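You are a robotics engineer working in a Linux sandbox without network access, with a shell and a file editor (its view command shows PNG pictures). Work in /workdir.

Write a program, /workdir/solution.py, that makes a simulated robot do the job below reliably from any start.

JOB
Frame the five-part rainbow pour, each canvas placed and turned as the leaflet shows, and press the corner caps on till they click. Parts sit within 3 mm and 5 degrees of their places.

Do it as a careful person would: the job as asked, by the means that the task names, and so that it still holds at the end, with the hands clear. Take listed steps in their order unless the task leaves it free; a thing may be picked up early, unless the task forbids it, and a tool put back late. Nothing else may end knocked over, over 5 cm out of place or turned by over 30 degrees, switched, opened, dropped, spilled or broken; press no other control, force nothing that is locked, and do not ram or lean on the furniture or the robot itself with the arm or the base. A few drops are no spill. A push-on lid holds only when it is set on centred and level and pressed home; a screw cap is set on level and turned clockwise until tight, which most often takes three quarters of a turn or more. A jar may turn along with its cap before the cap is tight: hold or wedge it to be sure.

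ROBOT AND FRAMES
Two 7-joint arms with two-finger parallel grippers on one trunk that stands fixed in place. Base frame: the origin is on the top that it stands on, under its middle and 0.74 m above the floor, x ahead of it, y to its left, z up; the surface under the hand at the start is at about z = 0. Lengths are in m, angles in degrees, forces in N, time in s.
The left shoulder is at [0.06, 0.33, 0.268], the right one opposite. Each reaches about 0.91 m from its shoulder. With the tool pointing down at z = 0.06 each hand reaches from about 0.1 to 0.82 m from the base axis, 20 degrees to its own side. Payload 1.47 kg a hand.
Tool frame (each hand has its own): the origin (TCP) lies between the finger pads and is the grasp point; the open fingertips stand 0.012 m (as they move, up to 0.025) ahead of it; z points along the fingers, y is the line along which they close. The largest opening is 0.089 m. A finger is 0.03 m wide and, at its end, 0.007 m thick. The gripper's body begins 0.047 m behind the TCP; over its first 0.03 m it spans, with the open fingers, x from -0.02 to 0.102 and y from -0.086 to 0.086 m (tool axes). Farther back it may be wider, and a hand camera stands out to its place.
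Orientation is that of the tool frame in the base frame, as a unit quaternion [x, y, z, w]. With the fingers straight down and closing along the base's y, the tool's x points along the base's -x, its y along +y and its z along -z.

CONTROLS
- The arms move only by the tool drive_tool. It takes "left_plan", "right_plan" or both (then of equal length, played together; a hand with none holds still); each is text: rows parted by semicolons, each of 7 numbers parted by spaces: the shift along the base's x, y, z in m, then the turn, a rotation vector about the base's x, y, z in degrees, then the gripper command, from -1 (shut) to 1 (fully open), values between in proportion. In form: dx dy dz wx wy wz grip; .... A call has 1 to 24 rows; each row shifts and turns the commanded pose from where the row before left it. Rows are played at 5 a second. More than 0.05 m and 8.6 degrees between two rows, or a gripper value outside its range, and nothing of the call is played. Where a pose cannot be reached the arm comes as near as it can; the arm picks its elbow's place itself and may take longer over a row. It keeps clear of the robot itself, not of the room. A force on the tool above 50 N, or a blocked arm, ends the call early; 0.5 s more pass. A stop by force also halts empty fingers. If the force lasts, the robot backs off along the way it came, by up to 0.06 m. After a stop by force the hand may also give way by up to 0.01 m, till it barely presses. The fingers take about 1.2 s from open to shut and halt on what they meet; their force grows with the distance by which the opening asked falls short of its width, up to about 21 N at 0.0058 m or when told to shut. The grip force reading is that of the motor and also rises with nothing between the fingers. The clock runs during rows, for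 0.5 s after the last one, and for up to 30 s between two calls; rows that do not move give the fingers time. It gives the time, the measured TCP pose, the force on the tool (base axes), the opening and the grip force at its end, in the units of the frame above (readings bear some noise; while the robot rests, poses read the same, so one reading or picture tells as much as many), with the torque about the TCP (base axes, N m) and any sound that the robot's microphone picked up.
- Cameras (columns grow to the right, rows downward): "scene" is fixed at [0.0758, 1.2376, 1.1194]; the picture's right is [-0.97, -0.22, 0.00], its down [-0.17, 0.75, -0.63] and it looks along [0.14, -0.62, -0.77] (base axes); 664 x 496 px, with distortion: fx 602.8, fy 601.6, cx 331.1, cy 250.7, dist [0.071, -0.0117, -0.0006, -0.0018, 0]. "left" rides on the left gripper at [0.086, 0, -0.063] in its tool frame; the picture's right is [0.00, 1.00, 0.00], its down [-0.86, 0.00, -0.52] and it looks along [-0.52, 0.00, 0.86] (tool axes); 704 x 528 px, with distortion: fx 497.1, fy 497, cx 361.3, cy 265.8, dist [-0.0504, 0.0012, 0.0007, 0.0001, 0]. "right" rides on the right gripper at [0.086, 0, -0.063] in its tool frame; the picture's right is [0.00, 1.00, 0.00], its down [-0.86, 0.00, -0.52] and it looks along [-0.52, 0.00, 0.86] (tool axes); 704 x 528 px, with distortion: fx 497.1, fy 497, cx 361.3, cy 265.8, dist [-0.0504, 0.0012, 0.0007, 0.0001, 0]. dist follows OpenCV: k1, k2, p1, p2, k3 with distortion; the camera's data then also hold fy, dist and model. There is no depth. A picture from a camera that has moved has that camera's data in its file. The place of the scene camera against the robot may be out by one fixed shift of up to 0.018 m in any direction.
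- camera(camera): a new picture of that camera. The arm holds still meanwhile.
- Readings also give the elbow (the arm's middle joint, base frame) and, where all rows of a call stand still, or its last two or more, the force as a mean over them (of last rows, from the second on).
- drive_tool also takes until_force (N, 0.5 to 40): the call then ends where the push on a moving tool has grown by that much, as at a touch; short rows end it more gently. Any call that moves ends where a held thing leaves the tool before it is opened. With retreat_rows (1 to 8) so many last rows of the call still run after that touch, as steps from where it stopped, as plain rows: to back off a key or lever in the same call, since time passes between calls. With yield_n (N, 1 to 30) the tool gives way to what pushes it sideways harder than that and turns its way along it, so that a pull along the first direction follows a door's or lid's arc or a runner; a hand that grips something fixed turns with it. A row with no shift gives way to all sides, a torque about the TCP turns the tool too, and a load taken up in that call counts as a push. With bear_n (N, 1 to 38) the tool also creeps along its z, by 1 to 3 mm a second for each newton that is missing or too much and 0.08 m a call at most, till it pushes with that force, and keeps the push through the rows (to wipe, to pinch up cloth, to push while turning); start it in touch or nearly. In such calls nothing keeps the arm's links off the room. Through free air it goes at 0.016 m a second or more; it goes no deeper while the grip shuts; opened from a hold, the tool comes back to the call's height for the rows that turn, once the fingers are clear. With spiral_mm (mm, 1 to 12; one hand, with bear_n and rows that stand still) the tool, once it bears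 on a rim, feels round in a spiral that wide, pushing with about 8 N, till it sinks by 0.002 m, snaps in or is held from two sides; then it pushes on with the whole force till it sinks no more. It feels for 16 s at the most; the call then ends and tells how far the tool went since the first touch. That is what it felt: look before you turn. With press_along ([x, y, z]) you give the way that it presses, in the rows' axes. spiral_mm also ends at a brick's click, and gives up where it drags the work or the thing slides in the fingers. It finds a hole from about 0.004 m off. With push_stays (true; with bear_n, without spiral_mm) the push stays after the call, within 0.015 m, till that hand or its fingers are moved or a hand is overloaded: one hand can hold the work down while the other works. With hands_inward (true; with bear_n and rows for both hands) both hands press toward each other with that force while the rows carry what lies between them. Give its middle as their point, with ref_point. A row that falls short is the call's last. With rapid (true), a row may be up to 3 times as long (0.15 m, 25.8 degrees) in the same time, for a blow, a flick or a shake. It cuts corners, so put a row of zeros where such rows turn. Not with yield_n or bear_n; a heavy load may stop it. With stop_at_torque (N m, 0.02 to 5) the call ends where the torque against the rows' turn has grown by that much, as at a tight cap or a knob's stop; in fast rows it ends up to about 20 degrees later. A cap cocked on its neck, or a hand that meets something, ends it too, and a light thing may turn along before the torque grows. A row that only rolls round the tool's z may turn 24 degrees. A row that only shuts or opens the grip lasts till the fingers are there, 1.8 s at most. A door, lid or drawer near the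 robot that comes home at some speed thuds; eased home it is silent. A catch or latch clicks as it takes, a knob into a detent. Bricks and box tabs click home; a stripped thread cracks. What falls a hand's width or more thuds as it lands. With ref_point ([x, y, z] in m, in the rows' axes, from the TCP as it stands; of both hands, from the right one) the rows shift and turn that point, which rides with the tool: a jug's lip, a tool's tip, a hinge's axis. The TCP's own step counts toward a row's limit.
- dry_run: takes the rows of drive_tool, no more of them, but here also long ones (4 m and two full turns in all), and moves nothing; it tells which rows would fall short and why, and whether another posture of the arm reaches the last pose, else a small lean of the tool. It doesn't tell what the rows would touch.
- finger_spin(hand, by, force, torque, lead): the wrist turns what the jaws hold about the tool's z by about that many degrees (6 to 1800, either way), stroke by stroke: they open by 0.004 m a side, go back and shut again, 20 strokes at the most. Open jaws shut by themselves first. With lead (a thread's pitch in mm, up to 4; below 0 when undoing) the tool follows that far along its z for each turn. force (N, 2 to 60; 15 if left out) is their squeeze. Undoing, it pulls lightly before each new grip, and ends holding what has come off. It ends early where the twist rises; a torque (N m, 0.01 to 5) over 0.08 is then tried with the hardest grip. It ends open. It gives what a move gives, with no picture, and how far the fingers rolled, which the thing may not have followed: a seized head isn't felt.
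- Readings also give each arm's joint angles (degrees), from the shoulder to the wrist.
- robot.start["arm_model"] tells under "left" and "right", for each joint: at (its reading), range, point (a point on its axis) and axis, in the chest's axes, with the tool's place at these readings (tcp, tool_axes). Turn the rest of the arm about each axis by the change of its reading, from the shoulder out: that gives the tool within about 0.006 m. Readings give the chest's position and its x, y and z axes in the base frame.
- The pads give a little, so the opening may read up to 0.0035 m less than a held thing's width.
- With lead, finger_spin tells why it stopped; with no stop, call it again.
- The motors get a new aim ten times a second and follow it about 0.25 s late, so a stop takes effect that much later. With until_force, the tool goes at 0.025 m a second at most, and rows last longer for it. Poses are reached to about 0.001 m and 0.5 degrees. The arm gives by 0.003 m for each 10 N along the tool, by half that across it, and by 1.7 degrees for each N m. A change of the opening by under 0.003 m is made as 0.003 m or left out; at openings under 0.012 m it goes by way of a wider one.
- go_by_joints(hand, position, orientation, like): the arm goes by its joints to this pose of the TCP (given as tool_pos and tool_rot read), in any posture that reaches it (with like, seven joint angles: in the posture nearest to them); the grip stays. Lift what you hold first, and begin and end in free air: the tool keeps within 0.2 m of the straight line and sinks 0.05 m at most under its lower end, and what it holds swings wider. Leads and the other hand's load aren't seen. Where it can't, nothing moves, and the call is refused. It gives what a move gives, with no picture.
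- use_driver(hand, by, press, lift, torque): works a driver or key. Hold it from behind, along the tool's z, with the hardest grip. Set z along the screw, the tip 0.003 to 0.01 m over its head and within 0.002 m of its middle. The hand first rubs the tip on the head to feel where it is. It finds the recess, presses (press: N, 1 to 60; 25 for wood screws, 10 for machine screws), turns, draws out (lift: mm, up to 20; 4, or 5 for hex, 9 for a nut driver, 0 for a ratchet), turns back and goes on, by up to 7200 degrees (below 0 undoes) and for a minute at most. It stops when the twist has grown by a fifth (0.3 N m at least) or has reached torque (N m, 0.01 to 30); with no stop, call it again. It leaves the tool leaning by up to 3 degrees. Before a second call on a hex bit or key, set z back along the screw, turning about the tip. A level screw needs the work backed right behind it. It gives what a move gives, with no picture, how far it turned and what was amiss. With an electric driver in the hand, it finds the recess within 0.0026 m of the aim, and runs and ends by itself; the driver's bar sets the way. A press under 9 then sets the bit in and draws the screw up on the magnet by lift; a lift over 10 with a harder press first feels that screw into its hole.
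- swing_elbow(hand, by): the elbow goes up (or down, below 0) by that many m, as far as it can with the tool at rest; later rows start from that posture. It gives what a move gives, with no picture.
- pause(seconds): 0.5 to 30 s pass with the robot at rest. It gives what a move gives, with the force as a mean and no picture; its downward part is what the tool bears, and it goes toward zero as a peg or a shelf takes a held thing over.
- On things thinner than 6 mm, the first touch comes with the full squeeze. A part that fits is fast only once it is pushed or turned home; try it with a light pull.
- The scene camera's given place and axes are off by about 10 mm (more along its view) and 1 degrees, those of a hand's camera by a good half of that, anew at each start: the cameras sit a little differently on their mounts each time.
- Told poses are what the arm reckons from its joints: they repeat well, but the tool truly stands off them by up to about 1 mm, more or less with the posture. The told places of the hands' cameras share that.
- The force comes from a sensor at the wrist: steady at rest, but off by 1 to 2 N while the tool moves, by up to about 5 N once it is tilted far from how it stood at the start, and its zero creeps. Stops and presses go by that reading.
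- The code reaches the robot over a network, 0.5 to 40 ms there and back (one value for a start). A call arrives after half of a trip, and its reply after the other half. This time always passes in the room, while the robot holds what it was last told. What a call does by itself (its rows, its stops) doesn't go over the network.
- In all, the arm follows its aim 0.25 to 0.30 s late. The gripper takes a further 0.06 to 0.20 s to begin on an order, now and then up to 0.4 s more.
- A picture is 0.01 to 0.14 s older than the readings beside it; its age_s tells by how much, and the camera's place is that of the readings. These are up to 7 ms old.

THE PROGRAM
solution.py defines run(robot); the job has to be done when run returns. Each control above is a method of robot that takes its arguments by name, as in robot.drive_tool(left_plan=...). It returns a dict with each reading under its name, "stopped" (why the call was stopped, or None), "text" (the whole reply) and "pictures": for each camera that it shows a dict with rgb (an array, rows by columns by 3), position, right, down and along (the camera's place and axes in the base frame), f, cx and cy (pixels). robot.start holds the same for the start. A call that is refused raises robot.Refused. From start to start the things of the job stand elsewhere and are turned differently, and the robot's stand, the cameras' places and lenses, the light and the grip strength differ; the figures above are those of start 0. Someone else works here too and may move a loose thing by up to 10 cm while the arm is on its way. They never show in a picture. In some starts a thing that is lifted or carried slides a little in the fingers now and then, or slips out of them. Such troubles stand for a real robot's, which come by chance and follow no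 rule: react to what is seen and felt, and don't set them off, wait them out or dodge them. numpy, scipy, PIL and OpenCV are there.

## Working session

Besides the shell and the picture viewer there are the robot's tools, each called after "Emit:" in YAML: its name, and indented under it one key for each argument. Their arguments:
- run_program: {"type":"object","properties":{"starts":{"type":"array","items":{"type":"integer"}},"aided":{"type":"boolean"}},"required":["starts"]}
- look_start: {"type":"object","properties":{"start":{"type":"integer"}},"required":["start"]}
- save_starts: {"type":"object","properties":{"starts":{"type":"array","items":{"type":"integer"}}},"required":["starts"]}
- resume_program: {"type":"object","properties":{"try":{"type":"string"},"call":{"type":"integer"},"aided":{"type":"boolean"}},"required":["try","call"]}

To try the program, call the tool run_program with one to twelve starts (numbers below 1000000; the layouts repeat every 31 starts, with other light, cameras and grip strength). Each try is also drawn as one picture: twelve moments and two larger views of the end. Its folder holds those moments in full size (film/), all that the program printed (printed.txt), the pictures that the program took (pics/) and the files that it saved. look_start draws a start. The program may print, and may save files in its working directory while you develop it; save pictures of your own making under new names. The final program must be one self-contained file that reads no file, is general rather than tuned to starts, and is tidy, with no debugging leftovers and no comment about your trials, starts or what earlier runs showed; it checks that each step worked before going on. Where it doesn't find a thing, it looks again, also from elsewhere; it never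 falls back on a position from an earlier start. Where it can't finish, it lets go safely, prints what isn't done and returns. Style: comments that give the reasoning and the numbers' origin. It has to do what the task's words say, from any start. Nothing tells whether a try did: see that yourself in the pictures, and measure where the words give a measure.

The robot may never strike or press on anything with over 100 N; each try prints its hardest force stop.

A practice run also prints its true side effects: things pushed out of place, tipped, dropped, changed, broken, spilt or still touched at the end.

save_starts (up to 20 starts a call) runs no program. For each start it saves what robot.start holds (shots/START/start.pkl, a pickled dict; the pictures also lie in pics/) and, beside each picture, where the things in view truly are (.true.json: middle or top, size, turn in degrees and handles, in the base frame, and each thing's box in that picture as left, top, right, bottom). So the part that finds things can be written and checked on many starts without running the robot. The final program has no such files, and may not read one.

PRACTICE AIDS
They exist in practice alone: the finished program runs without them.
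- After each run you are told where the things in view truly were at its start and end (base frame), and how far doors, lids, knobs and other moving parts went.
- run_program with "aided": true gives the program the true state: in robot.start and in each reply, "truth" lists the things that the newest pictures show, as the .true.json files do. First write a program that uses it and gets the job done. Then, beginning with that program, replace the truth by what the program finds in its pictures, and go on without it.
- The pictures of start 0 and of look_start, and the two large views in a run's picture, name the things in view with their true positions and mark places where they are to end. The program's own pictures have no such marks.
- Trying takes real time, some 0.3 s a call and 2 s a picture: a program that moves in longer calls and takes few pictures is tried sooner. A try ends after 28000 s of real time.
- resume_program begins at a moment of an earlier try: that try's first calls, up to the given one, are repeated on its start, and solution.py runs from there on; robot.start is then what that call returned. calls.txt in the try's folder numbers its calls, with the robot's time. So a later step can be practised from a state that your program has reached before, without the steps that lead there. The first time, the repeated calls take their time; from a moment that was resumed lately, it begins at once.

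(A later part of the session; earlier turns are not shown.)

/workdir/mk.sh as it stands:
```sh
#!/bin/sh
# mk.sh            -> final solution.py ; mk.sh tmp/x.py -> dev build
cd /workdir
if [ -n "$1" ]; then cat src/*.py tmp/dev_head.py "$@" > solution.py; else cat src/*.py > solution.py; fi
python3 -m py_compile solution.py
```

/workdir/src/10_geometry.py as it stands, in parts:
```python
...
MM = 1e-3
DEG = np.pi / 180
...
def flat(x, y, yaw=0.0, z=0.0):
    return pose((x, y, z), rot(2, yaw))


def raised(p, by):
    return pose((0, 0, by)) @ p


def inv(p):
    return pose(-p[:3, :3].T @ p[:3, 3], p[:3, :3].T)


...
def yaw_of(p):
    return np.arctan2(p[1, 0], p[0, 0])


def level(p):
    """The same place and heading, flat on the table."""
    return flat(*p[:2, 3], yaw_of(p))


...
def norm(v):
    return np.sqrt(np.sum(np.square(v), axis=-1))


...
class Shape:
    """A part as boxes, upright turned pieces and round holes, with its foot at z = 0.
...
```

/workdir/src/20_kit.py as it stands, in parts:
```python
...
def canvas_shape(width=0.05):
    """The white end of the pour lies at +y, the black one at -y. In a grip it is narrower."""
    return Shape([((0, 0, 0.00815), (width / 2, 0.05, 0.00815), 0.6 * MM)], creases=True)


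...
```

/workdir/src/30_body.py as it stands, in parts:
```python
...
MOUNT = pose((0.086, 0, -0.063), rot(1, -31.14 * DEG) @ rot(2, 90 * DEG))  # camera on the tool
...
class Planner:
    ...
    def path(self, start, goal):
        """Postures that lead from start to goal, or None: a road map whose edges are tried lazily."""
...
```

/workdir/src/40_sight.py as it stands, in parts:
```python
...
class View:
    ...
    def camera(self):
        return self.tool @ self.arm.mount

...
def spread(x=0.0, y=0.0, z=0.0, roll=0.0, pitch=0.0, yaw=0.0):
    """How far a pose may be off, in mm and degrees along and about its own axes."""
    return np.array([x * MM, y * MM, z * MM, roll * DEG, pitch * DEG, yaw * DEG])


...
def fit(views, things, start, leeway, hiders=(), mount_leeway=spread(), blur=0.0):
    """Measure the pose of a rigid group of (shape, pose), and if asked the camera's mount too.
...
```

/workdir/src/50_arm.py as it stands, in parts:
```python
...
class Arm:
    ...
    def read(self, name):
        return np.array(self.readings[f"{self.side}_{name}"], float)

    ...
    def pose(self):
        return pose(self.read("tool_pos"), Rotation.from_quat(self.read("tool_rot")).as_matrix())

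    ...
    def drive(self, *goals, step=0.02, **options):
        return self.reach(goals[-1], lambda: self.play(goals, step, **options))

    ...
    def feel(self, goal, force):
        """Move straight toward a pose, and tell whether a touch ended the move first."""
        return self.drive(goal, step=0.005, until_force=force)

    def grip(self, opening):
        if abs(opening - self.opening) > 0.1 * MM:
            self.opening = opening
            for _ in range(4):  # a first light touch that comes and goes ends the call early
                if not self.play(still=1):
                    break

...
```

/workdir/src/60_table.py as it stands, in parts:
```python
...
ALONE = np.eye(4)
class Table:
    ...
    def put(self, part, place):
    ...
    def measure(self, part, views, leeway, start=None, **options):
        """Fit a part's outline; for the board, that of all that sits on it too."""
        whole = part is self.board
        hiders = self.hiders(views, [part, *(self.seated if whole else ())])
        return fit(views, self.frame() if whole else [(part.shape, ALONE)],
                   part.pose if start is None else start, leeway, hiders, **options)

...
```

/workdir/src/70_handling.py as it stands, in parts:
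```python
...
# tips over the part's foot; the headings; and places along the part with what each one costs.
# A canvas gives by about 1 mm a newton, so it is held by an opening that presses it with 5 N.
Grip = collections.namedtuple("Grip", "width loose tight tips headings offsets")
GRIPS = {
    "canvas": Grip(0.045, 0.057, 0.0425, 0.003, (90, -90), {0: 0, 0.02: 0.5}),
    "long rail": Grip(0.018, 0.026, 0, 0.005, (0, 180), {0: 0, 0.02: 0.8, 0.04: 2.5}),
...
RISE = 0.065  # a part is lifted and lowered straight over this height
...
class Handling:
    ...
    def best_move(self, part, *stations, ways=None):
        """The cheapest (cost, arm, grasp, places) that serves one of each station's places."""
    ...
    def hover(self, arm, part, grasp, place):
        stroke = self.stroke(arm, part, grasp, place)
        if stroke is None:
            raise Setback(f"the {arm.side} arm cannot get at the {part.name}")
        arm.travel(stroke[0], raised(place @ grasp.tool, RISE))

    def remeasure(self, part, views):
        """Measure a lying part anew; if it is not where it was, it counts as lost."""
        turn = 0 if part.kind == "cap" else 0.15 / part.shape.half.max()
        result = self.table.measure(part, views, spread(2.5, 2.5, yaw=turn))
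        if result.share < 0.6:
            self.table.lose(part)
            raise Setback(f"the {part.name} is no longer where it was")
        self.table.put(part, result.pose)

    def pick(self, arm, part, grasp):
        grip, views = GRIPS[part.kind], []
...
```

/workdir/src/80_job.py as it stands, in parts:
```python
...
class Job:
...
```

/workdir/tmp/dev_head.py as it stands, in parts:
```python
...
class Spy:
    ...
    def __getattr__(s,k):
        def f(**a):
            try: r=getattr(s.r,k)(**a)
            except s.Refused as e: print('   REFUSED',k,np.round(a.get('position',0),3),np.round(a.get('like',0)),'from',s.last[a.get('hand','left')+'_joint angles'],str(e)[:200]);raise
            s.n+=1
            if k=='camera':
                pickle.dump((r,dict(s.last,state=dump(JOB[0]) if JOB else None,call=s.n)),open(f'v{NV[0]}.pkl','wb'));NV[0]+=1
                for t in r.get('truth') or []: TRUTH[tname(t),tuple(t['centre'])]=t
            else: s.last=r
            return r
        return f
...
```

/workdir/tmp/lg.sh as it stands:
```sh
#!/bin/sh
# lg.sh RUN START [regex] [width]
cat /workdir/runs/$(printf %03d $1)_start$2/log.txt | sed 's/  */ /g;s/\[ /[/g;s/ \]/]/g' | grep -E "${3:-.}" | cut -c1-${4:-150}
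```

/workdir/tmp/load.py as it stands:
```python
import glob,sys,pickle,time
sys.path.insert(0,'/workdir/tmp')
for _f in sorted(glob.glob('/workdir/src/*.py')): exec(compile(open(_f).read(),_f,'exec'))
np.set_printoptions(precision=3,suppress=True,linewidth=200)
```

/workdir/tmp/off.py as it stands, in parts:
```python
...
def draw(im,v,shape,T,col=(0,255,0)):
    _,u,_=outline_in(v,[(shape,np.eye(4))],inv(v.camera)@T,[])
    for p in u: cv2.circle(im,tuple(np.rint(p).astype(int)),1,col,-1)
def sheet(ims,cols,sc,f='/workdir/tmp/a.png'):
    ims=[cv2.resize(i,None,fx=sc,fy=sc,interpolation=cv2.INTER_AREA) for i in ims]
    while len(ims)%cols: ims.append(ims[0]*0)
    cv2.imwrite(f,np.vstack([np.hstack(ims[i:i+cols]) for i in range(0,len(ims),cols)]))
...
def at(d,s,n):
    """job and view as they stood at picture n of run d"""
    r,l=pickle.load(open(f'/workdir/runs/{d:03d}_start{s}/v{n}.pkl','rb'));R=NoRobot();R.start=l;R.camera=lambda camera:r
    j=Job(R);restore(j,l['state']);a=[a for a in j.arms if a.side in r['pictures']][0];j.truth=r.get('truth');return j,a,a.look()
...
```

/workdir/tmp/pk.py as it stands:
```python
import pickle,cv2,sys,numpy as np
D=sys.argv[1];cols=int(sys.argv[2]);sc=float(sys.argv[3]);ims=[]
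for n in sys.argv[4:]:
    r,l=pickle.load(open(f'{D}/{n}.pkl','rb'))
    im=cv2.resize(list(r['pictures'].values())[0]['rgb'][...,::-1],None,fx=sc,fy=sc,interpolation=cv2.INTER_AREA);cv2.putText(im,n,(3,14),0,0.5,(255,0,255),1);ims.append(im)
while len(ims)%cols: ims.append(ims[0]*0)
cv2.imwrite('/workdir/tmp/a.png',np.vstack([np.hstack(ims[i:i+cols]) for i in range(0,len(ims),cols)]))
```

View /workdir/tmp/a.png

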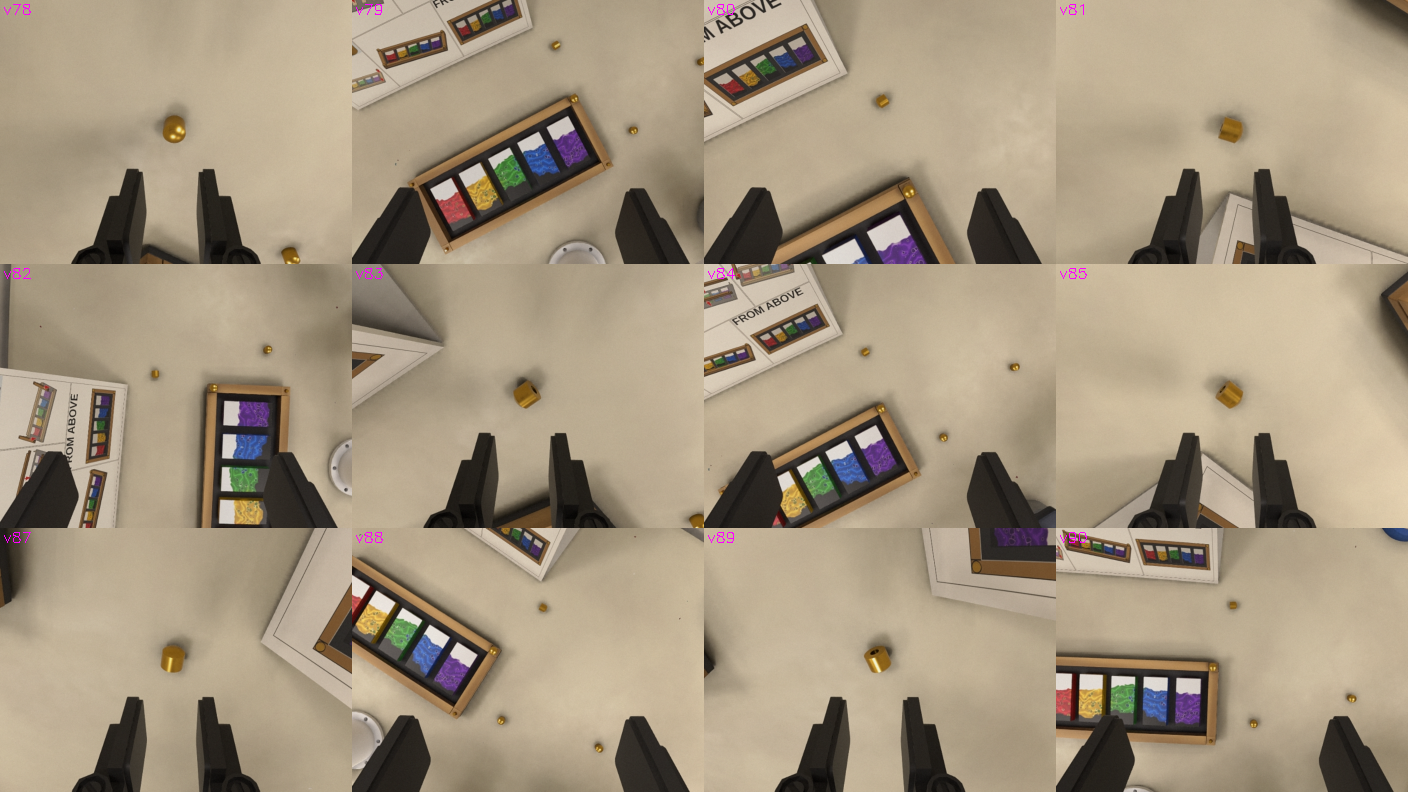

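```bash
cd /workdir
ls runs/025_start11 | head -5; python3 tmp/pk.py runs/025_start11 4 0.5 v19 v20 v21 v22 v23 v24 v41 v43 v45 v49 v51 v61; python3 - <<'E'
import pickle
for s,ns in ((11,range(18,62)),(8,range(15,49))):
  for n in ns:
    r,l=pickle.load(open(f'/workdir/runs/025_start{s}/v{n}.pkl','rb'))
    if l['left_grip_width']<.08: print(s,n,l['call'],l['left_grip_width'],l['left_grip_force'],[ (t['name'][:6],t['centre'],t['yaw'],t.get('tilt')) for t in r.get('truth') if 'canvas' in t['name'] and abs(t['centre'][0]-l['left_tool_pos'][0])+abs(t['centre'][1]-l['left_tool_pos'][1])<.05],l['left_tool_pos'])
E
```

```text
calls.txt
film
film.png
log.txt
pics
11 19 53 0.0568 0.0 [('purple', [0.543, 0.568, 0.008], -45.0, 0)] [0.5431, 0.565, 0.0915]
11 21 64 0.0568 0.0 [('purple', [0.544, 0.569, 0.008], -45.0, 0)] [0.5442, 0.5686, 0.091]
11 23 75 0.0568 0.0 [('purple', [0.543, 0.57, 0.008], -45.0, 0)] [0.544, 0.5687, 0.091]
11 41 138 0.0568 0.1 [('purple', [0.544, 0.569, 0.008], -45.0, 0)] [0.5438, 0.5688, 0.0909]
11 43 150 0.0568 0.1 [('purple', [0.542, 0.567, 0.008], -46.0, 0)] [0.542, 0.5663, 0.0906]
11 45 156 0.0568 0.1 [('purple', [0.542, 0.567, 0.008], -46.0, 0)] [0.542, 0.5664, 0.0919]
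11 46 164 0.0436 4.5 [('purple', [0.247, 0.095, 0.084], -85.0, 0)] [0.2473, 0.095, 0.103]
11 47 166 0.0436 5.0 [('purple', [0.248, 0.095, 0.041], -85.0, 0)] [0.2476, 0.0953, 0.0601]
11 48 170 0.0576 0.2 [('purple', [0.248, 0.096, 0.019], -85.0, 0)] [0.2469, 0.0957, 0.1094]
11 49 172 0.0576 0.2 [('blue m', [0.351, 0.609, 0.008], 108.0, 0)] [0.354, 0.5989, 0.0914]
11 51 178 0.0568 0.0 [('blue m', [0.351, 0.609, 0.008], 108.0, 0)] [0.3519, 0.6083, 0.0913]
11 53 188 0.0568 0.1 [('blue m', [0.349, 0.608, 0.008], 107.0, 0)] [0.3498, 0.6072, 0.091]
11 54 195 0.0444 4.6 [('blue m', [0.241, 0.163, 0.083], -85.0, 0)] [0.2409, 0.1635, 0.1023]
11 55 197 0.0444 3.8 [('blue m', [0.241, 0.164, 0.04], -85.0, 0)] [0.241, 0.1646, 0.0596]
11 56 201 0.0572 0.1 [('blue m', [0.241, 0.163, 0.019], -85.0, 0)] [0.2408, 0.1642, 0.1105]
11 57 203 0.0572 0.0 [('green ', [0.406, -0.024, 0.008], -164.0, 0)] [0.4054, -0.0295, 0.0938]
11 58 209 0.044 4.0 [('green ', [0.235, 0.232, 0.083], -85.0, 0)] [0.2395, 0.2327, 0.1045]
11 59 211 0.044 4.3 [('green ', [0.235, 0.231, 0.041], -85.0, 0)] [0.2396, 0.232, 0.0626]
11 60 215 0.0568 0.1 [('green ', [0.235, 0.231, 0.019], -85.0, 0)] [0.239, 0.231, 0.1131]
11 61 218 0.0568 0.1 [('yellow', [0.348, 0.725, 0.008], -78.0, 0)] [0.3725, 0.7291, 0.0941]
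8 16 40 0.0566 0.0 [('purple', [0.391, 0.476, 0.008], 101.0, 0)] [0.3911, 0.4748, 0.0908]
8 18 50 0.0566 0.0 [('blue m', [0.298, 0.684, 0.008], 121.0, 0)] [0.3013, 0.6835, 0.0909]
8 20 56 0.0566 0.0 [('blue m', [0.298, 0.684, 0.008], 121.0, 0)] [0.2995, 0.6833, 0.0911]
8 22 62 0.0566 0.1 [('blue m', [0.298, 0.684, 0.008], 121.0, 0)] [0.3, 0.6833, 0.0907]
8 24 68 0.0566 0.1 [('blue m', [0.298, 0.684, 0.008], 121.0, 0)] [0.3, 0.6834, 0.0914]
8 25 74 0.0448 4.7 [('blue m', [0.305, 0.133, 0.083], -90.0, 0)] [0.3048, 0.1324, 0.1022]
8 26 76 0.0448 5.1 [('blue m', [0.305, 0.132, 0.041], -90.0, 0)] [0.305, 0.1316, 0.0601]
8 27 80 0.0578 0.1 [('blue m', [0.304, 0.132, 0.019], -90.0, 0)] [0.3047, 0.1315, 0.1099]
8 28 82 0.0578 0.0 [('purple', [0.32, 0.451, 0.008], 102.0, 0)] [0.3213, 0.4498, 0.0909]
8 29 88 0.0448 5.7 [('purple', [0.304, 0.064, 0.083], -90.0, 0)] [0.3041, 0.063, 0.1019]
8 30 90 0.0448 5.5 [('purple', [0.304, 0.064, 0.04], -90.0, 0)] [0.3038, 0.0635, 0.0591]
8 31 94 0.0566 0.1 [('purple', [0.305, 0.064, 0.019], -90.0, 0)] [0.304, 0.0642, 0.1101]
8 32 96 0.0566 0.0 [('green ', [0.331, -0.109, 0.008], -114.0, 0)] [0.334, -0.1111, 0.0915]
8 33 102 0.0452 5.3 [('green ', [0.305, 0.199, 0.083], -90.0, 0)] [0.3061, 0.1982, 0.1028]
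8 34 104 0.0452 5.1 [('green ', [0.306, 0.199, 0.041], -90.0, 0)] [0.3074, 0.1985, 0.0602]
8 35 108 0.0566 0.0 [('green ', [0.305, 0.2, 0.019], -90.0, 0)] [0.3067, 0.1983, 0.1101]
8 36 111 0.0566 0.0 [('red mi', [0.526, -0.191, 0.008], -167.0, 0)] [0.5255, -0.1905, 0.0918]
8 37 113 0.0566 0.1 [('red mi', [0.526, -0.191, 0.008], -167.0, 0)] [0.5255, -0.1906, 0.0915]
8 38 115 0.0566 0.1 [('red mi', [0.526, -0.191, 0.008], -167.0, 0)] [0.5254, -0.1906, 0.0914]
8 39 120 0.0566 0.0 [] [0.0825, 0.5769, 0.1699]
8 40 126 0.0566 0.1 [('red mi', [0.526, -0.191, 0.008], -167.0, 0)] [0.5263, -0.1897, 0.0908]
8 41 132 0.0566 0.0 [] [0.0824, 0.5756, 0.1701]
8 42 138 0.0566 0.0 [('red mi', [0.526, -0.191, 0.008], -167.0, 0)] [0.5269, -0.189, 0.0912]
8 43 144 0.0566 0.1 [] [0.0812, 0.5755, 0.1702]
8 44 150 0.0566 0.0 [('red mi', [0.526, -0.191, 0.008], -167.0, 0)] [0.5254, -0.1891, 0.0907]
8 45 157 0.0452 5.1 [('red mi', [0.306, 0.335, 0.076], -90.0, 0)] [0.3053, 0.335, 0.1016]
8 46 159 0.0452 4.8 [('red mi', [0.305, 0.336, 0.042], -90.0, 1)] [0.3042, 0.3357, 0.0677]
8 47 163 0.0566 0.0 [('red mi', [0.305, 0.336, 0.019], -90.0, 0)] [0.3035, 0.3356, 0.1175]
8 48 166 0.0566 0.1 [('yellow', [0.166, 0.43, 0.008], -177.0, 0)] [0.1661, 0.4284, 0.0908]
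```

View /workdir/tmp/a.png

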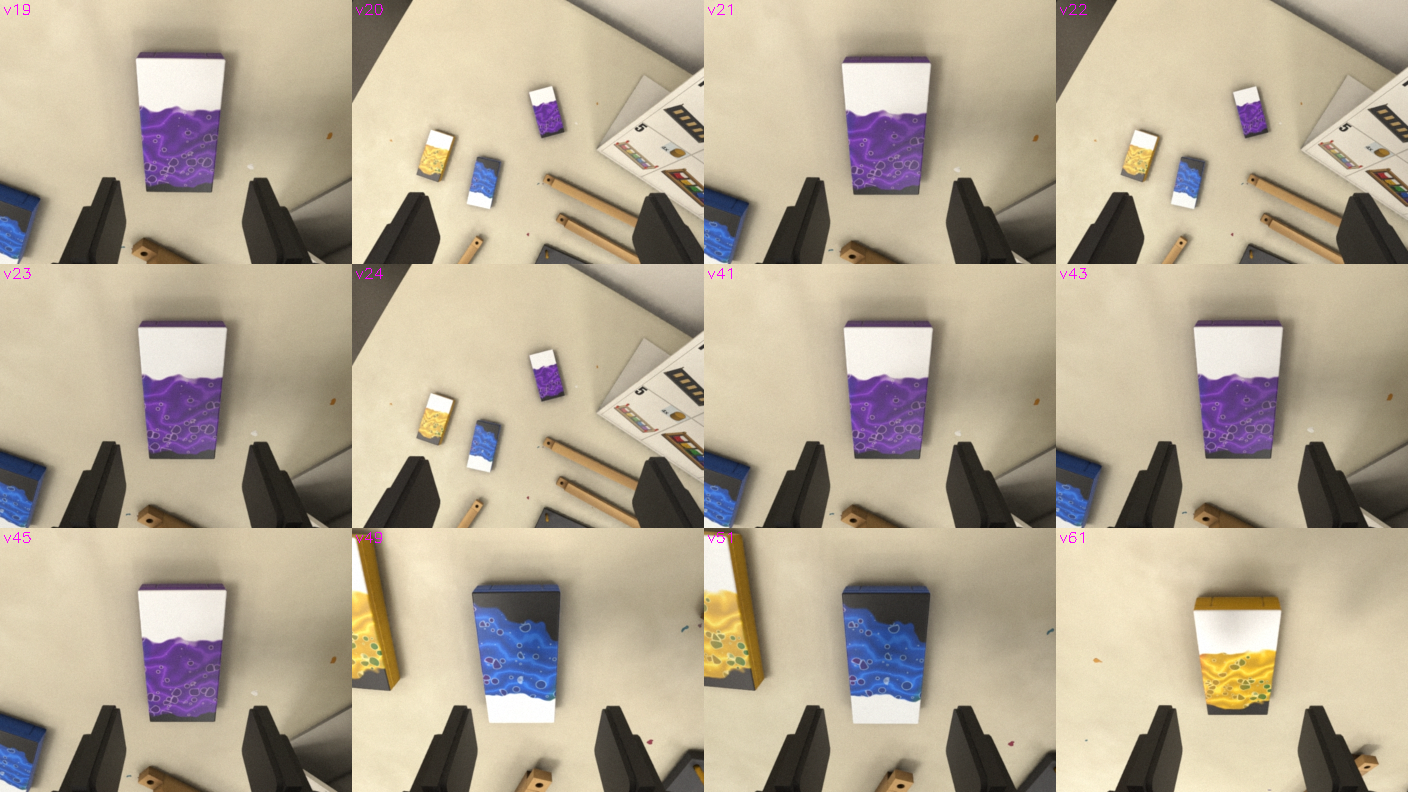

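```bash
cd /workdir && cat > tmp/t30.py <<'E'
import sys;sys.path.insert(0,'/workdir/tmp')
exec(open('/workdir/tmp/off.py').read())
ims=[]
for s,n,c in ((11,43,'purple'),(11,49,'blue'),(11,61,'yellow'),(8,18,'blue'),(8,20,'blue'),(8,38,'red'),(0,33,'yellow'),(20,34,'red')):
    j,a,v=at(25,s,n);p=[p for p in j.table.parts if p.colour==c][0]
    t=[t for t in j.truth if c in t['name']][0]
    r=j.table.measure(p,[v],spread(2.5,2.5,yaw=3))
    T=flat(*t['centre'][:2],t['yaw']*DEG)
    r2=j.table.measure(p,[v],spread(2.5,2.5,yaw=3),T)
    r3=j.table.measure(p,[v],spread(2.5,2.5,3,1,1,yaw=3),T)
    print(s,n,c,'start err',(p.pose[:2,3]-t['centre'][:2])/MM,yaw_of(p.pose)/DEG-t['yaw'],'fit %.2f'%r.share,(r.pose[:2,3]-t['centre'][:2])/MM,'from truth %.2f'%r2.share,'6dof %.2f'%r3.share,r3.pose[2,3]/MM, (inv(MOUNT)@a.mount)[:3,3]/MM)
    im=v.rgb[...,::-1].copy();draw(im,v,p.shape,p.pose,(0,0,255));draw(im,v,p.shape,r.pose);ims.append(im[60:420,190:540])
sheet(ims,4,1)
E
python3 tmp/t30.py
```

```text
11 43 purple start err [ 0.05 -1.04] 0.16019483997789763 fit 0.59 [-0.38  0.24] from truth 0.60 6dof 0.97 -1.3582068641397282 [-2.73 -0.48  0.19]
11 49 blue start err [  3.11 -10.5 ] -0.9241633491592296 fit 0.38 [ 2.42 -9.1 ] from truth 0.70 6dof 0.97 -1.0930136122287515 [-2.73 -0.48  0.19]
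11 61 yellow start err [0.5  0.24] -0.5027794043274838 fit 0.58 [-0.57  0.71] from truth 0.58 6dof 0.98 -1.2045064830600125 [-2.73 -0.48  0.19]
8 18 blue start err [ 3.6  -0.89] -0.3758379110099952 fit 0.58 [2.35 0.18] from truth 0.59 6dof 1.00 -1.35185071596915 [-5.03 -0.7   2.47]
8 20 blue start err [ 2.04 -0.64] -0.2599397711667706 fit 0.57 [ 1.32 -0.15] from truth 0.57 6dof 1.00 -1.3429135741060783 [-5.03 -0.7   2.47]Traceback (most recent call last):
  File "/workdir/tmp/t30.py", line 7, in <module>
    r=j.table.measure(p,[v],spread(2.5,2.5,yaw=3))
  File "/workdir/src/60_table.py", line 51, in measure
    return fit(views, self.frame() if whole else [(part.shape, ALONE)],
               part.pose if start is None else start, leeway, hiders, **options)
  File "/workdir/src/40_sight.py", line 175, in fit
    local = [(shape, inv(start @ nudge(x @ free)) @ place) for shape, place in hiders]
                         ~~~~~~^~~~~~~~~~~~~~~~~
ValueError: matmul: Input operand 0 does not have enough dimensions (has 0, gufunc core with signature (n?,k),(k,m?)->(n?,m?) requires 1)
```

View /workdir/tmp/a.png

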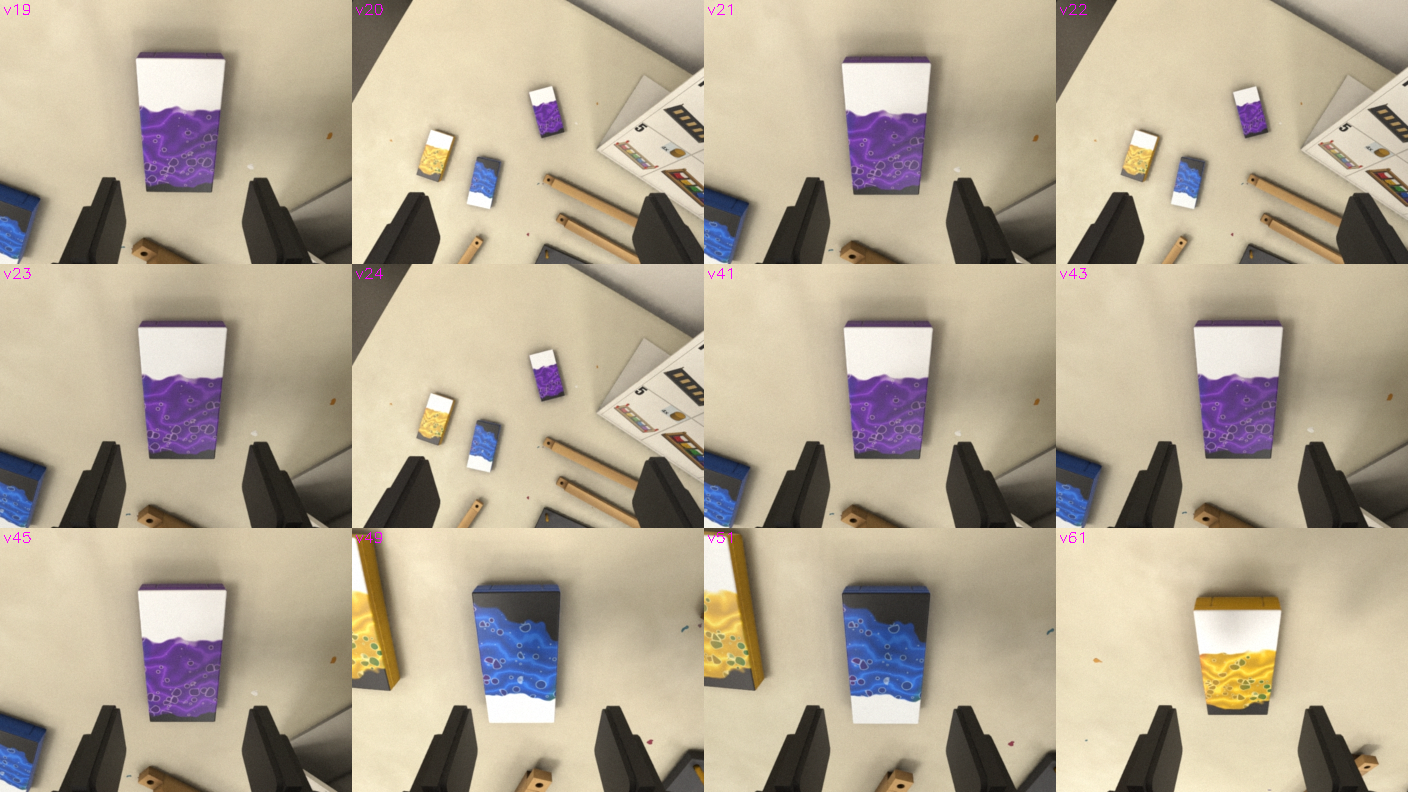

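```bash
cd /workdir && cat > tmp/t30.py <<'E'
import sys,glob;sys.path.insert(0,'/workdir/tmp')
exec(open('/workdir/tmp/off.py').read())
for d,s in ((25,0),(25,20),(25,11),(25,8),(23,3),(22,2)):
  out=[]
  for n in range(15,len(glob.glob(f'/workdir/runs/{d:03d}_start{s}/v*.pkl'))):
    r,l=pickle.load(open(f'/workdir/runs/{d:03d}_start{s}/v{n}.pkl','rb'));h=list(r['pictures'])[0]
    if not .056<l[h+'_grip_width']<.059 or l[h+'_tool_pos'][2]>.097: continue
    ts=[t for t in r['truth'] if 'canvas' in t['name'] and norm(np.array(t['centre'][:2])-l[h+'_tool_pos'][:2])<.03 and t['centre'][2]<.01]
    if not ts or len(out)>4: continue
    t=ts[0];j,a,v=at(d,s,n);T=flat(*t['centre'][:2],t['yaw']*DEG);o=[]
    for w,L in ((50,100),(49.6,100),(49.6,99.6),(49.2,99.2)):
        sh=Shape([((0,0,.00815),(w/2*MM,L/2*MM,.00815),.6*MM)],creases=True)
        f=fit([v],[(sh,ALONE)],T,spread(2.5,2.5,1.5,yaw=3));o.append('%.2f %5.2f'%(f.share,f.pose[2,3]/MM))
    out.append(1);print(s,n,t['name'][:3],' | '.join(o))
E
python3 tmp/t30.py
```

```text
0 35 yel 0.98 -1.22 | 0.98 -0.57 | 0.98 -0.47 | 0.98  0.26
0 39 pur 0.99 -1.07 | 0.85 -0.03 | 0.97 -0.31 | 0.97  0.68
0 43 blu 0.98 -1.06 | 0.91 -0.13 | 0.98 -0.27 | 0.99  0.76
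0 47 red 0.99 -1.15 | 0.81  0.19 | 0.99 -0.35 | 0.81  1.29
0 51 gre 0.96 -0.87 | 0.96 -0.39 | 0.96 -0.13 | 0.96  0.58
20 21 pur 0.97 -0.93 | 0.99 -0.53 | 0.98 -0.20 | 0.99  0.51
20 25 blu 0.99 -1.07 | 0.96 -0.38 | 0.99 -0.33 | 0.96  0.56
20 29 yel 0.99 -0.99 | 0.99 -0.34 | 0.99 -0.31 | 0.99  0.52
20 33 red 0.99 -1.11 | 1.00 -0.62 | 0.99 -0.36 | 1.00  0.41
20 36 red 0.99 -0.91 | 0.99 -0.42 | 0.99 -0.16 | 1.00  0.61
11 19 pur 0.97 -0.98 | 0.97 -0.29 | 0.98 -0.20 | 0.97  0.67
11 21 pur 0.97 -0.98 | 0.93 -0.17 | 0.99 -0.19 | 0.98  0.74
11 23 pur 0.96 -1.00 | 0.97 -0.37 | 0.96 -0.24 | 0.97  0.60
11 41 pur 0.97 -1.03 | 0.93 -0.24 | 0.99 -0.23 | 0.83 -0.01
11 43 pur 0.96 -1.29 | 0.98 -0.61 | 0.98 -0.50 | 0.99  0.38
8 16 pur 0.99 -1.07 | 0.85  0.11 | 1.00 -0.29 | 1.00  0.55
8 18 blu 1.00 -1.35 | 0.99 -0.57 | 1.00 -0.60 | 1.00  0.33
8 20 blu 1.00 -1.31 | 1.00 -0.63 | 1.00 -0.54 | 1.00  0.37
8 22 blu 1.00 -1.15 | 1.00 -0.61 | 1.00 -0.39 | 1.00  0.44
8 24 blu 1.00 -1.13 | 1.00 -0.46 | 1.00 -0.38 | 1.00  0.45
3 17 blu 0.99 -1.07 | 0.98 -0.32 | 0.98 -0.27 | 0.98  0.67
3 21 pur 0.99 -1.03 | 0.96 -0.20 | 0.99 -0.20 | 0.99  0.80
3 23 gre 0.99 -1.60 | 0.99 -1.16 | 0.99 -0.85 | 0.99 -0.08
3 25 gre 1.00 -1.31 | 1.00 -0.93 | 1.00 -0.60 | 1.00  0.14
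3 29 pur 0.98 -1.09 | 0.85  0.03 | 0.99 -0.23 | 0.88  1.03Traceback (most recent call last):
  File "/workdir/tmp/t30.py", line 10, in <module>
    t=ts[0];j,a,v=at(d,s,n);T=flat(*t['centre'][:2],t['yaw']*DEG);o=[]
                  ~~^^^^^^^
  File "<string>", line 30, in at
KeyError: 'state'
```

```bash
cd /workdir && python3 - <<'E'
import re
f='src/20_kit.py';s=open(f).read()
s=s.replace("Shape([((0, 0, 0.00815), (width / 2, 0.05, 0.00815), 0.6 * MM)], creases=True)","Shape([((0, 0, 0.008), (width / 2 - 0.2 * MM, 0.0498, 0.008), 0.6 * MM)], creases=True)")
open(f,'w').write(s)
f='src/70_handling.py';s=open(f).read()
s=s.replace("spread(2.5, 2.5, yaw=turn))\n        if result.share < 0.6:","spread(2.5, 2.5, 0.5, yaw=turn))\n        if result.share < 0.6:")
s=s.replace("        self.table.put(part, result.pose)\n\n    def pick","        self.table.put(part, level(result.pose))\n\n    def pick")
open(f,'w').write(s)
f='tmp/dev_head.py';s=open(f).read()
s=s.replace("            else: s.last=r\n","""            else:
                s.last=r;h=a.get('hand') or ('left' if 'left_plan' in a else 'right')
                open('moves.txt','a').write(' '.join(map(str,(s.n,r['clock'],k[:5],h[0],r[h+'_tool_pos'],'w',r[h+'_grip_width'],'g',r[h+'_grip_force'],'F',r[h+'_force'],r.get('heard') or '',(r['stopped'] or '')[:70])))+'\\n')
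""")
open(f,'w').write(s)
E
cat > tmp/e_lift.py <<'E'
def _run(robot):
    j=Job(robot);t=j.table;h=j.hands;a=j.arms[0];p=t.parts[4]
    def truth():
        r=robot.camera(camera='left');return [x for x in r['truth'] if 'purple' in x['name']][0]
    _,a,g,_=h.best_move(p,[p.pose]);a.grip(.057);h.hover(a,p,g,p.pose)
    for cmd in (42.5,39,35,0):
        o=[]
        for k in range(8):
            x=truth();P=flat(*x['centre'][:2],x['yaw']*DEG);goal=P@g.tool
            a.drive(raised(goal,.025));a.feel(goal,6);a.grip(cmd*MM);s='%.1f/%.1f'%(a.width/MM,a.read('grip_force'))
            try:
                a.drive(raised(goal,RISE));x=truth();s+=' %.1f/%.1f dz%.0f'%(a.width/MM,a.read('grip_force'),(x['centre'][2]-.008-RISE)/MM)
                a.drive(raised(goal,.015));a.feel(goal,4)
            except Setback as e: s+=' LOST z%.0f %.1f'%((a.pose[2,3]-goal[2,3])/MM,a.width/MM)
            a.grip(.06);a.drive(raised(goal,RISE));o.append(s)
        print('   v',cmd,' | '.join(o))
E
./mk.sh tmp/e_job.py tmp/e_lift.py; tmp/lg.sh 25 11 advance | head -3
```

```text
 v-1 advance call 0 t 0.00
 v19 advance call 57 t 78.50
 v21 advance call 68 t 94.00
```

Emit:
resume_program:
  try: "025_start11"
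  call: 57
  aided: true

```text
start 11: the program ran to its end; ended at 79 s after 0 calls; force stops 0; side effects: none; picture: runs/026_start11/film.png
truly, at the start (base frame, m): frame backboard middle [0.235, 0.231, 0.02], turned -85.0 degrees; yellow mini canvas middle [0.348, 0.725, 0.008], turned -78.0 degrees; green mini canvas middle [0.406, -0.024, 0.008], turned -164.0 degrees; blue mini canvas middle [0.351, 0.609, 0.008], turned 108.0 degrees; purple mini canvas middle [0.543, 0.568, 0.008], turned -45.0 degrees; long frame rail middle [0.368, 0.242, 0.01], turned -89.0 degrees; short frame rail middle [0.163, 0.563, 0.01], turned -4.0 degrees; long frame rail middle [0.437, 0.309, 0.01], turned -86.0 degrees; corner cap middle [0.08, 0.02, 0.008], turned 118.0 degrees; corner cap middle [0.498, -0.051, 0.008], turned 179.0 degrees; corner cap middle [0.474, 0.031, 0.008], turned 10.0 degrees; frame leaflet middle [0.614, 0.224, 0.133], turned -93.0 degrees; masking tape middle [0.67, -0.31, 0.013], turned -70.0 degrees
truly, at the end (base frame, m): frame backboard middle [0.235, 0.231, 0.02], turned -85.0 degrees; red mini canvas middle [0.218, -0.122, 0.008], turned 133.0 degrees; green mini canvas middle [0.406, -0.024, 0.008], turned -164.0 degrees; blue mini canvas middle [0.351, 0.609, 0.008], turned 108.0 degrees; purple mini canvas middle [0.544, 0.569, 0.008], turned -45.0 degrees; long frame rail middle [0.368, 0.242, 0.01], turned -89.0 degrees; short frame rail middle [0.163, 0.563, 0.01], turned -4.0 degrees; long frame rail middle [0.437, 0.309, 0.01], turned -86.0 degrees; short frame rail middle [0.286, -0.26, 0.01], turned -136.0 degrees; corner cap middle [0.08, 0.02, 0.008], turned 118.0 degrees; corner cap middle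 [0.498, -0.051, 0.008], turned 179.0 degrees; corner cap middle [0.474, 0.031, 0.008], turned 10.0 degrees; frame leaflet middle [0.614, 0.224, 0.133], turned -93.0 degrees
    costs = [self.cost(arm, part, grasp, place) for place in station]
             ~~~~~~~~~^^^^^^^^^^^^^^^^^^^^^^^^^
  File "solution.py", line 1314, in cost
    key = (arm.side, part.kind, *np.round(place @ grasp.tool, 3).ravel())
                                          ~~~~~~^~~~~~~~~~~~
ValueError: matmul: Input operand 0 does not have enough dimensions (has 0, gufunc core with signature (n?,k), cpu 0
```

```bash
cd /workdir && sed -i 's/p=t.parts\[4\]/p=t.parts[4];p.pose=p.last_seen;a.part=None/' tmp/e_lift.py && ./mk.sh tmp/e_job.py tmp/e_lift.py
```

```text
(no output)
```

Emit:
resume_program:
  try: "025_start11"
  call: 57
  aided: true

```text
start 11: the program ran to its end; ended at 427 s after 317 calls; force stops 0; side effects: none; picture: runs/027_start11/film.png
truly, at the start (base frame, m): frame backboard middle [0.235, 0.231, 0.02], turned -85.0 degrees; yellow mini canvas middle [0.348, 0.725, 0.008], turned -78.0 degrees; green mini canvas middle [0.406, -0.024, 0.008], turned -164.0 degrees; blue mini canvas middle [0.351, 0.609, 0.008], turned 108.0 degrees; purple mini canvas middle [0.543, 0.568, 0.008], turned -45.0 degrees; long frame rail middle [0.368, 0.242, 0.01], turned -89.0 degrees; short frame rail middle [0.163, 0.563, 0.01], turned -4.0 degrees; long frame rail middle [0.437, 0.309, 0.01], turned -86.0 degrees; corner cap middle [0.08, 0.02, 0.008], turned 118.0 degrees; corner cap middle [0.498, -0.051, 0.008], turned 179.0 degrees; corner cap middle [0.474, 0.031, 0.008], turned 10.0 degrees; frame leaflet middle [0.614, 0.224, 0.133],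 turned -93.0 degrees; masking tape middle [0.67, -0.31, 0.013], turned -70.0 degrees
truly, at the end (base frame, m): frame backboard middle [0.235, 0.231, 0.02], turned -85.0 degrees; red mini canvas middle [0.218, -0.122, 0.008], turned 133.0 degrees; blue mini canvas middle [0.351, 0.609, 0.008], turned 108.0 degrees; purple mini canvas middle [0.545, 0.573, 0.008], turned -45.0 degrees; long frame rail middle [0.368, 0.242, 0.01], turned -89.0 degrees; short frame rail middle [0.163, 0.563, 0.01], turned -4.0 degrees; long frame rail middle [0.437, 0.309, 0.01], turned -86.0 degrees; short frame rail middle [0.286, -0.26, 0.01], turned -136.0 degrees; corner cap middle [0.08, 0.02, 0.008], turned 118.0 degrees; frame leaflet middle [0.614, 0.224, 0.133], turned -93.0 degrees
resumed from /workdir/runs/025_start11/states.pkl cpu 2
```

```bash
cd /workdir && tmp/lg.sh 27 11 . 400; grep -E "left the|thud" runs/027_start11/moves.txt | head -20
```

```text
resumed from /workdir/runs/025_start11/states.pkl
 v 42.5 43.6/5.7 44.0/4.8 dz-1 | 40.4/20.7 LOST z45 44.8 | 42.8/10.2 LOST z53 44.0 | 44.0/4.7 44.0/4.9 dz0 | 43.6/4.9 43.6/5.1 dz0 | 44.4/4.4 44.4/4.3 dz0 | 44.0/5.0 44.0/4.8 dz-1 | 44.0/5.0 44.0/4.6 dz0
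 v 39 41.3/8.8 41.3/9.0 dz-1 | 41.6/9.1 41.6/8.7 dz-1 | 41.6/9.4 41.6/8.6 dz-2 | 41.6/8.6 41.6/8.9 dz-1 | 41.6/8.4 41.6/8.7 dz-1 | 41.6/8.4 41.6/7.8 dz-1 | 41.6/9.2 41.6/8.5 dz-1 | 41.6/8.9 41.6/9.0 dz-1
 v 35 39.6/14.7 39.2/14.6 dz-2 | 39.2/15.1 39.2/15.0 dz-1 | 39.2/15.0 39.2/15.3 dz-1 | 39.2/14.5 39.2/14.6 dz-2 | 39.2/14.8 39.2/14.6 dz-2 | 39.2/15.0 39.2/14.7 dz-1 | 39.2/14.9 39.2/14.8 dz0 | 39.2/15.3 39.2/14.6 dz-1
 v 0 37.2/26.0 37.2/25.0 dz-1 | 37.2/26.0 37.2/25.9 dz-2 | 37.2/24.3 37.2/24.9 dz-1 | 37.2/25.6 37.2/25.8 dz-1 | 37.2/25.4 37.2/24.7 dz-2 | 37.2/24.6 37.2/25.3 dz-2 | 37.2/26.2 37.2/25.2 dz-2 | 37.2/25.8 37.2/25.4 dz-2
17 96.4 drive l [0.5441, 0.5687, 0.071] w 0.0448 g 0.1 F [-0.1, 0.4, 0.4]  stopped in row 3 (left hand): the held thing left the tool; the comman
24 103.7 drive l [0.5427, 0.5682, 0.0794] w 0.044 g 0.0 F [0.1, 0.3, 0.0]  stopped in row 4 (left hand): the held thing left the tool; the comman
30 110.6 drive l [0.5434, 0.5687, 0.0264] w 0.0456 g 6.5 F [0.2, 0.1, 0.7]  stopped in row 1 (left hand): the held thing left the tool; the comman
```

```bash
cd /workdir && python3 - <<'E'
f='src/70_handling.py';s=open(f).read()
s=s.replace('Grip(0.045, 0.057, 0.0425,','Grip(0.040, 0.057, 0.036,')
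s=s.replace("# A canvas gives by about 1 mm a newton, so it is held by an opening that presses it with 5 N.","# A canvas gives, and springs back slowly. It gets half the full squeeze; with less, the jaws hunt.")
open(f,'w').write(s)
E
grep -h REFUSED runs/0*/log.txt | sed 's/  */ /g' | cut -c1-330 | awk '!s[$0]++' | tail -14; cat tmp/lay.py | head -30
```

```text
 REFUSED go_by_joints [0.13 0.06 0.38] [-109. -111. 4. 86. -12. 157. -1.] from [-105.0, -60.6, 1.7, 92.7, 28.0, 151.5, -20.2] it found no way there; nothing moved
 REFUSED go_by_joints [-0.06 0.3 0.43] [-27. -98. 15. 118. -20. 143. 45.] from [-30.4, -34.5, 9.8, 96.2, 156.5, -91.7, -139.3] it found no way there; nothing moved
 REFUSED go_by_joints [ 0.04 -0.21 0.27] [-133. -97. -4. 160. -28. 142. 135.] from [-99.2, -51.3, 29.6, 123.2, -30.5, 111.5, 95.9] it found no way there; nothing moved
 REFUSED go_by_joints [ 0.05 -0.47 0.27] [-58. -73. 10. 160. -20. 102. 106.] from [-43.7, -54.2, 6.2, 161.2, -17.1, 48.2, 44.8] it found no way there; nothing moved
 REFUSED go_by_joints [ 0.05 -0.22 0.3 ] [-141. -97. 11. 158. -27. 140. 112.] from [-102.4, -50.4, 36.7, 122.3, -30.1, 111.1, 85.0] it found no way there; nothing moved
 REFUSED go_by_joints [0.16 0.38 0.27] [ -46. -52. -6. 150. 10. 110. -152.] from [-63.9, -44.2, -8.0, 157.2, 12.1, 39.1, -33.5] it found no way there; nothing moved
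 REFUSED go_by_joints [-0.04 0.12 0.43] [-59. -98. 2. 90. 4. 157. 5.] from [17.1, -75.8, 22.5, 106.1, -6.5, 120.9, 84.5] it found no way there; nothing moved
 REFUSED go_by_joints [ 0.11 -0.17 0.46] [-109. -96. 3. 98. -5. 147. 7.] from [-95.7, -61.5, 0.9, 90.3, -5.3, 146.3, -5.0] it found no way there; nothing moved
 REFUSED go_by_joints [0.03 0.21 0.44] [ -60. -82. -6. 115. 15. 154. -108.] from [-68.2, -63.5, -5.2, 139.2, 5.7, 106.9, -50.3] it found no way there; nothing moved
 REFUSED go_by_joints [ 0.14 -0.01 0.49] [ 69. -33. 7. 109. -1. 85. 78.] from [98.7, -73.9, 16.5, 113.6, 9.8, 149.6, 139.8] it found no way there; nothing moved
 REFUSED go_by_joints [ 0.01 -0.41 0.34] [ 54. -96. 7. 138. -4. 149. 139.] from [23.6, -63.5, 7.7, 127.5, -15.3, 121.9, 113.4] it found no way there; nothing moved
 REFUSED go_by_joints [0.22 0.41 0.1 ] [ 70. -69. -64. 165. 120. -77. 55.] from [69.9, -34.3, -32.2, 154.1, 57.2, -18.6, 72.9] it found no way there; nothing moved
 REFUSED go_by_joints [0.44 0.38 0.21] [ 25. -40. -26. 169. 67. -6. 65.] from [35.9, -47.5, -52.4, 168.3, 134.6, -55.0, 116.6] it found no way there; nothing moved
 REFUSED go_by_joints [0.42 0.61 0.23] [ -1. -24. -26. 155. 67. -9. 39.] from [35.9, -47.5, -52.4, 168.3, 134.6, -55.0, 116.6] it found no way there; nothing moved
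import json,glob,pickle,numpy as np,cv2
def layout(s):
    T={}
    for f in glob.glob(f'/workdir/shots/{s}/pics/*.true.json'):
        for t in json.load(open(f))['things']: T[(t['name'],tuple(t['centre']))]=t
    return list(T.values())
if __name__=='__main__':
    ims=[]
    C={'red':(0,0,255),'yellow':(0,200,230),'green':(0,160,0),'blue':(255,0,0),'purple':(160,0,130),'frame':(60,60,60),'long':(40,100,170),'short':(40,100,170),'corner':(0,140,200),'masking':(255,150,100)}
    for s in range(31):
        im=np.full((290,390,3),255,'u1');P=lambda x,y:(int(210-y*230),int(235-x*230))
        for t in layout(s):
            a=np.radians(t['yaw']);R=np.array([[np.cos(a),-np.sin(a)],[np.sin(a),np.cos(a)]])
            c=np.array([[-1,-1],[1,-1],[1,1],[-1,1]])*np.array(t['size'][:2])/2@R.T+t['centre'][:2]
            cv2.fillPoly(im,[np.array([P(*p) for p in c])],C.get(t['name'].split()[0],(200,200,200)))
        for c,r in(((.06,.33),.063),((.06,-.33),.063),((0,0),.045)): cv2.circle(im,P(*c),int(r*230),(0,0,0),1)
        cv2.putText(im,f'{s} n={len(layout(s))}',(3,14),0,0.5,(255,0,255),1);im[-1]=im[:,-1]=0;ims.append(im)
    while len(ims)%5: ims.append(ims[0]*0)
    cv2.imwrite('tmp/lay.png',np.vstack([np.hstack(ims[i:i+5]) for i in range(0,len(ims),5)]))
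```

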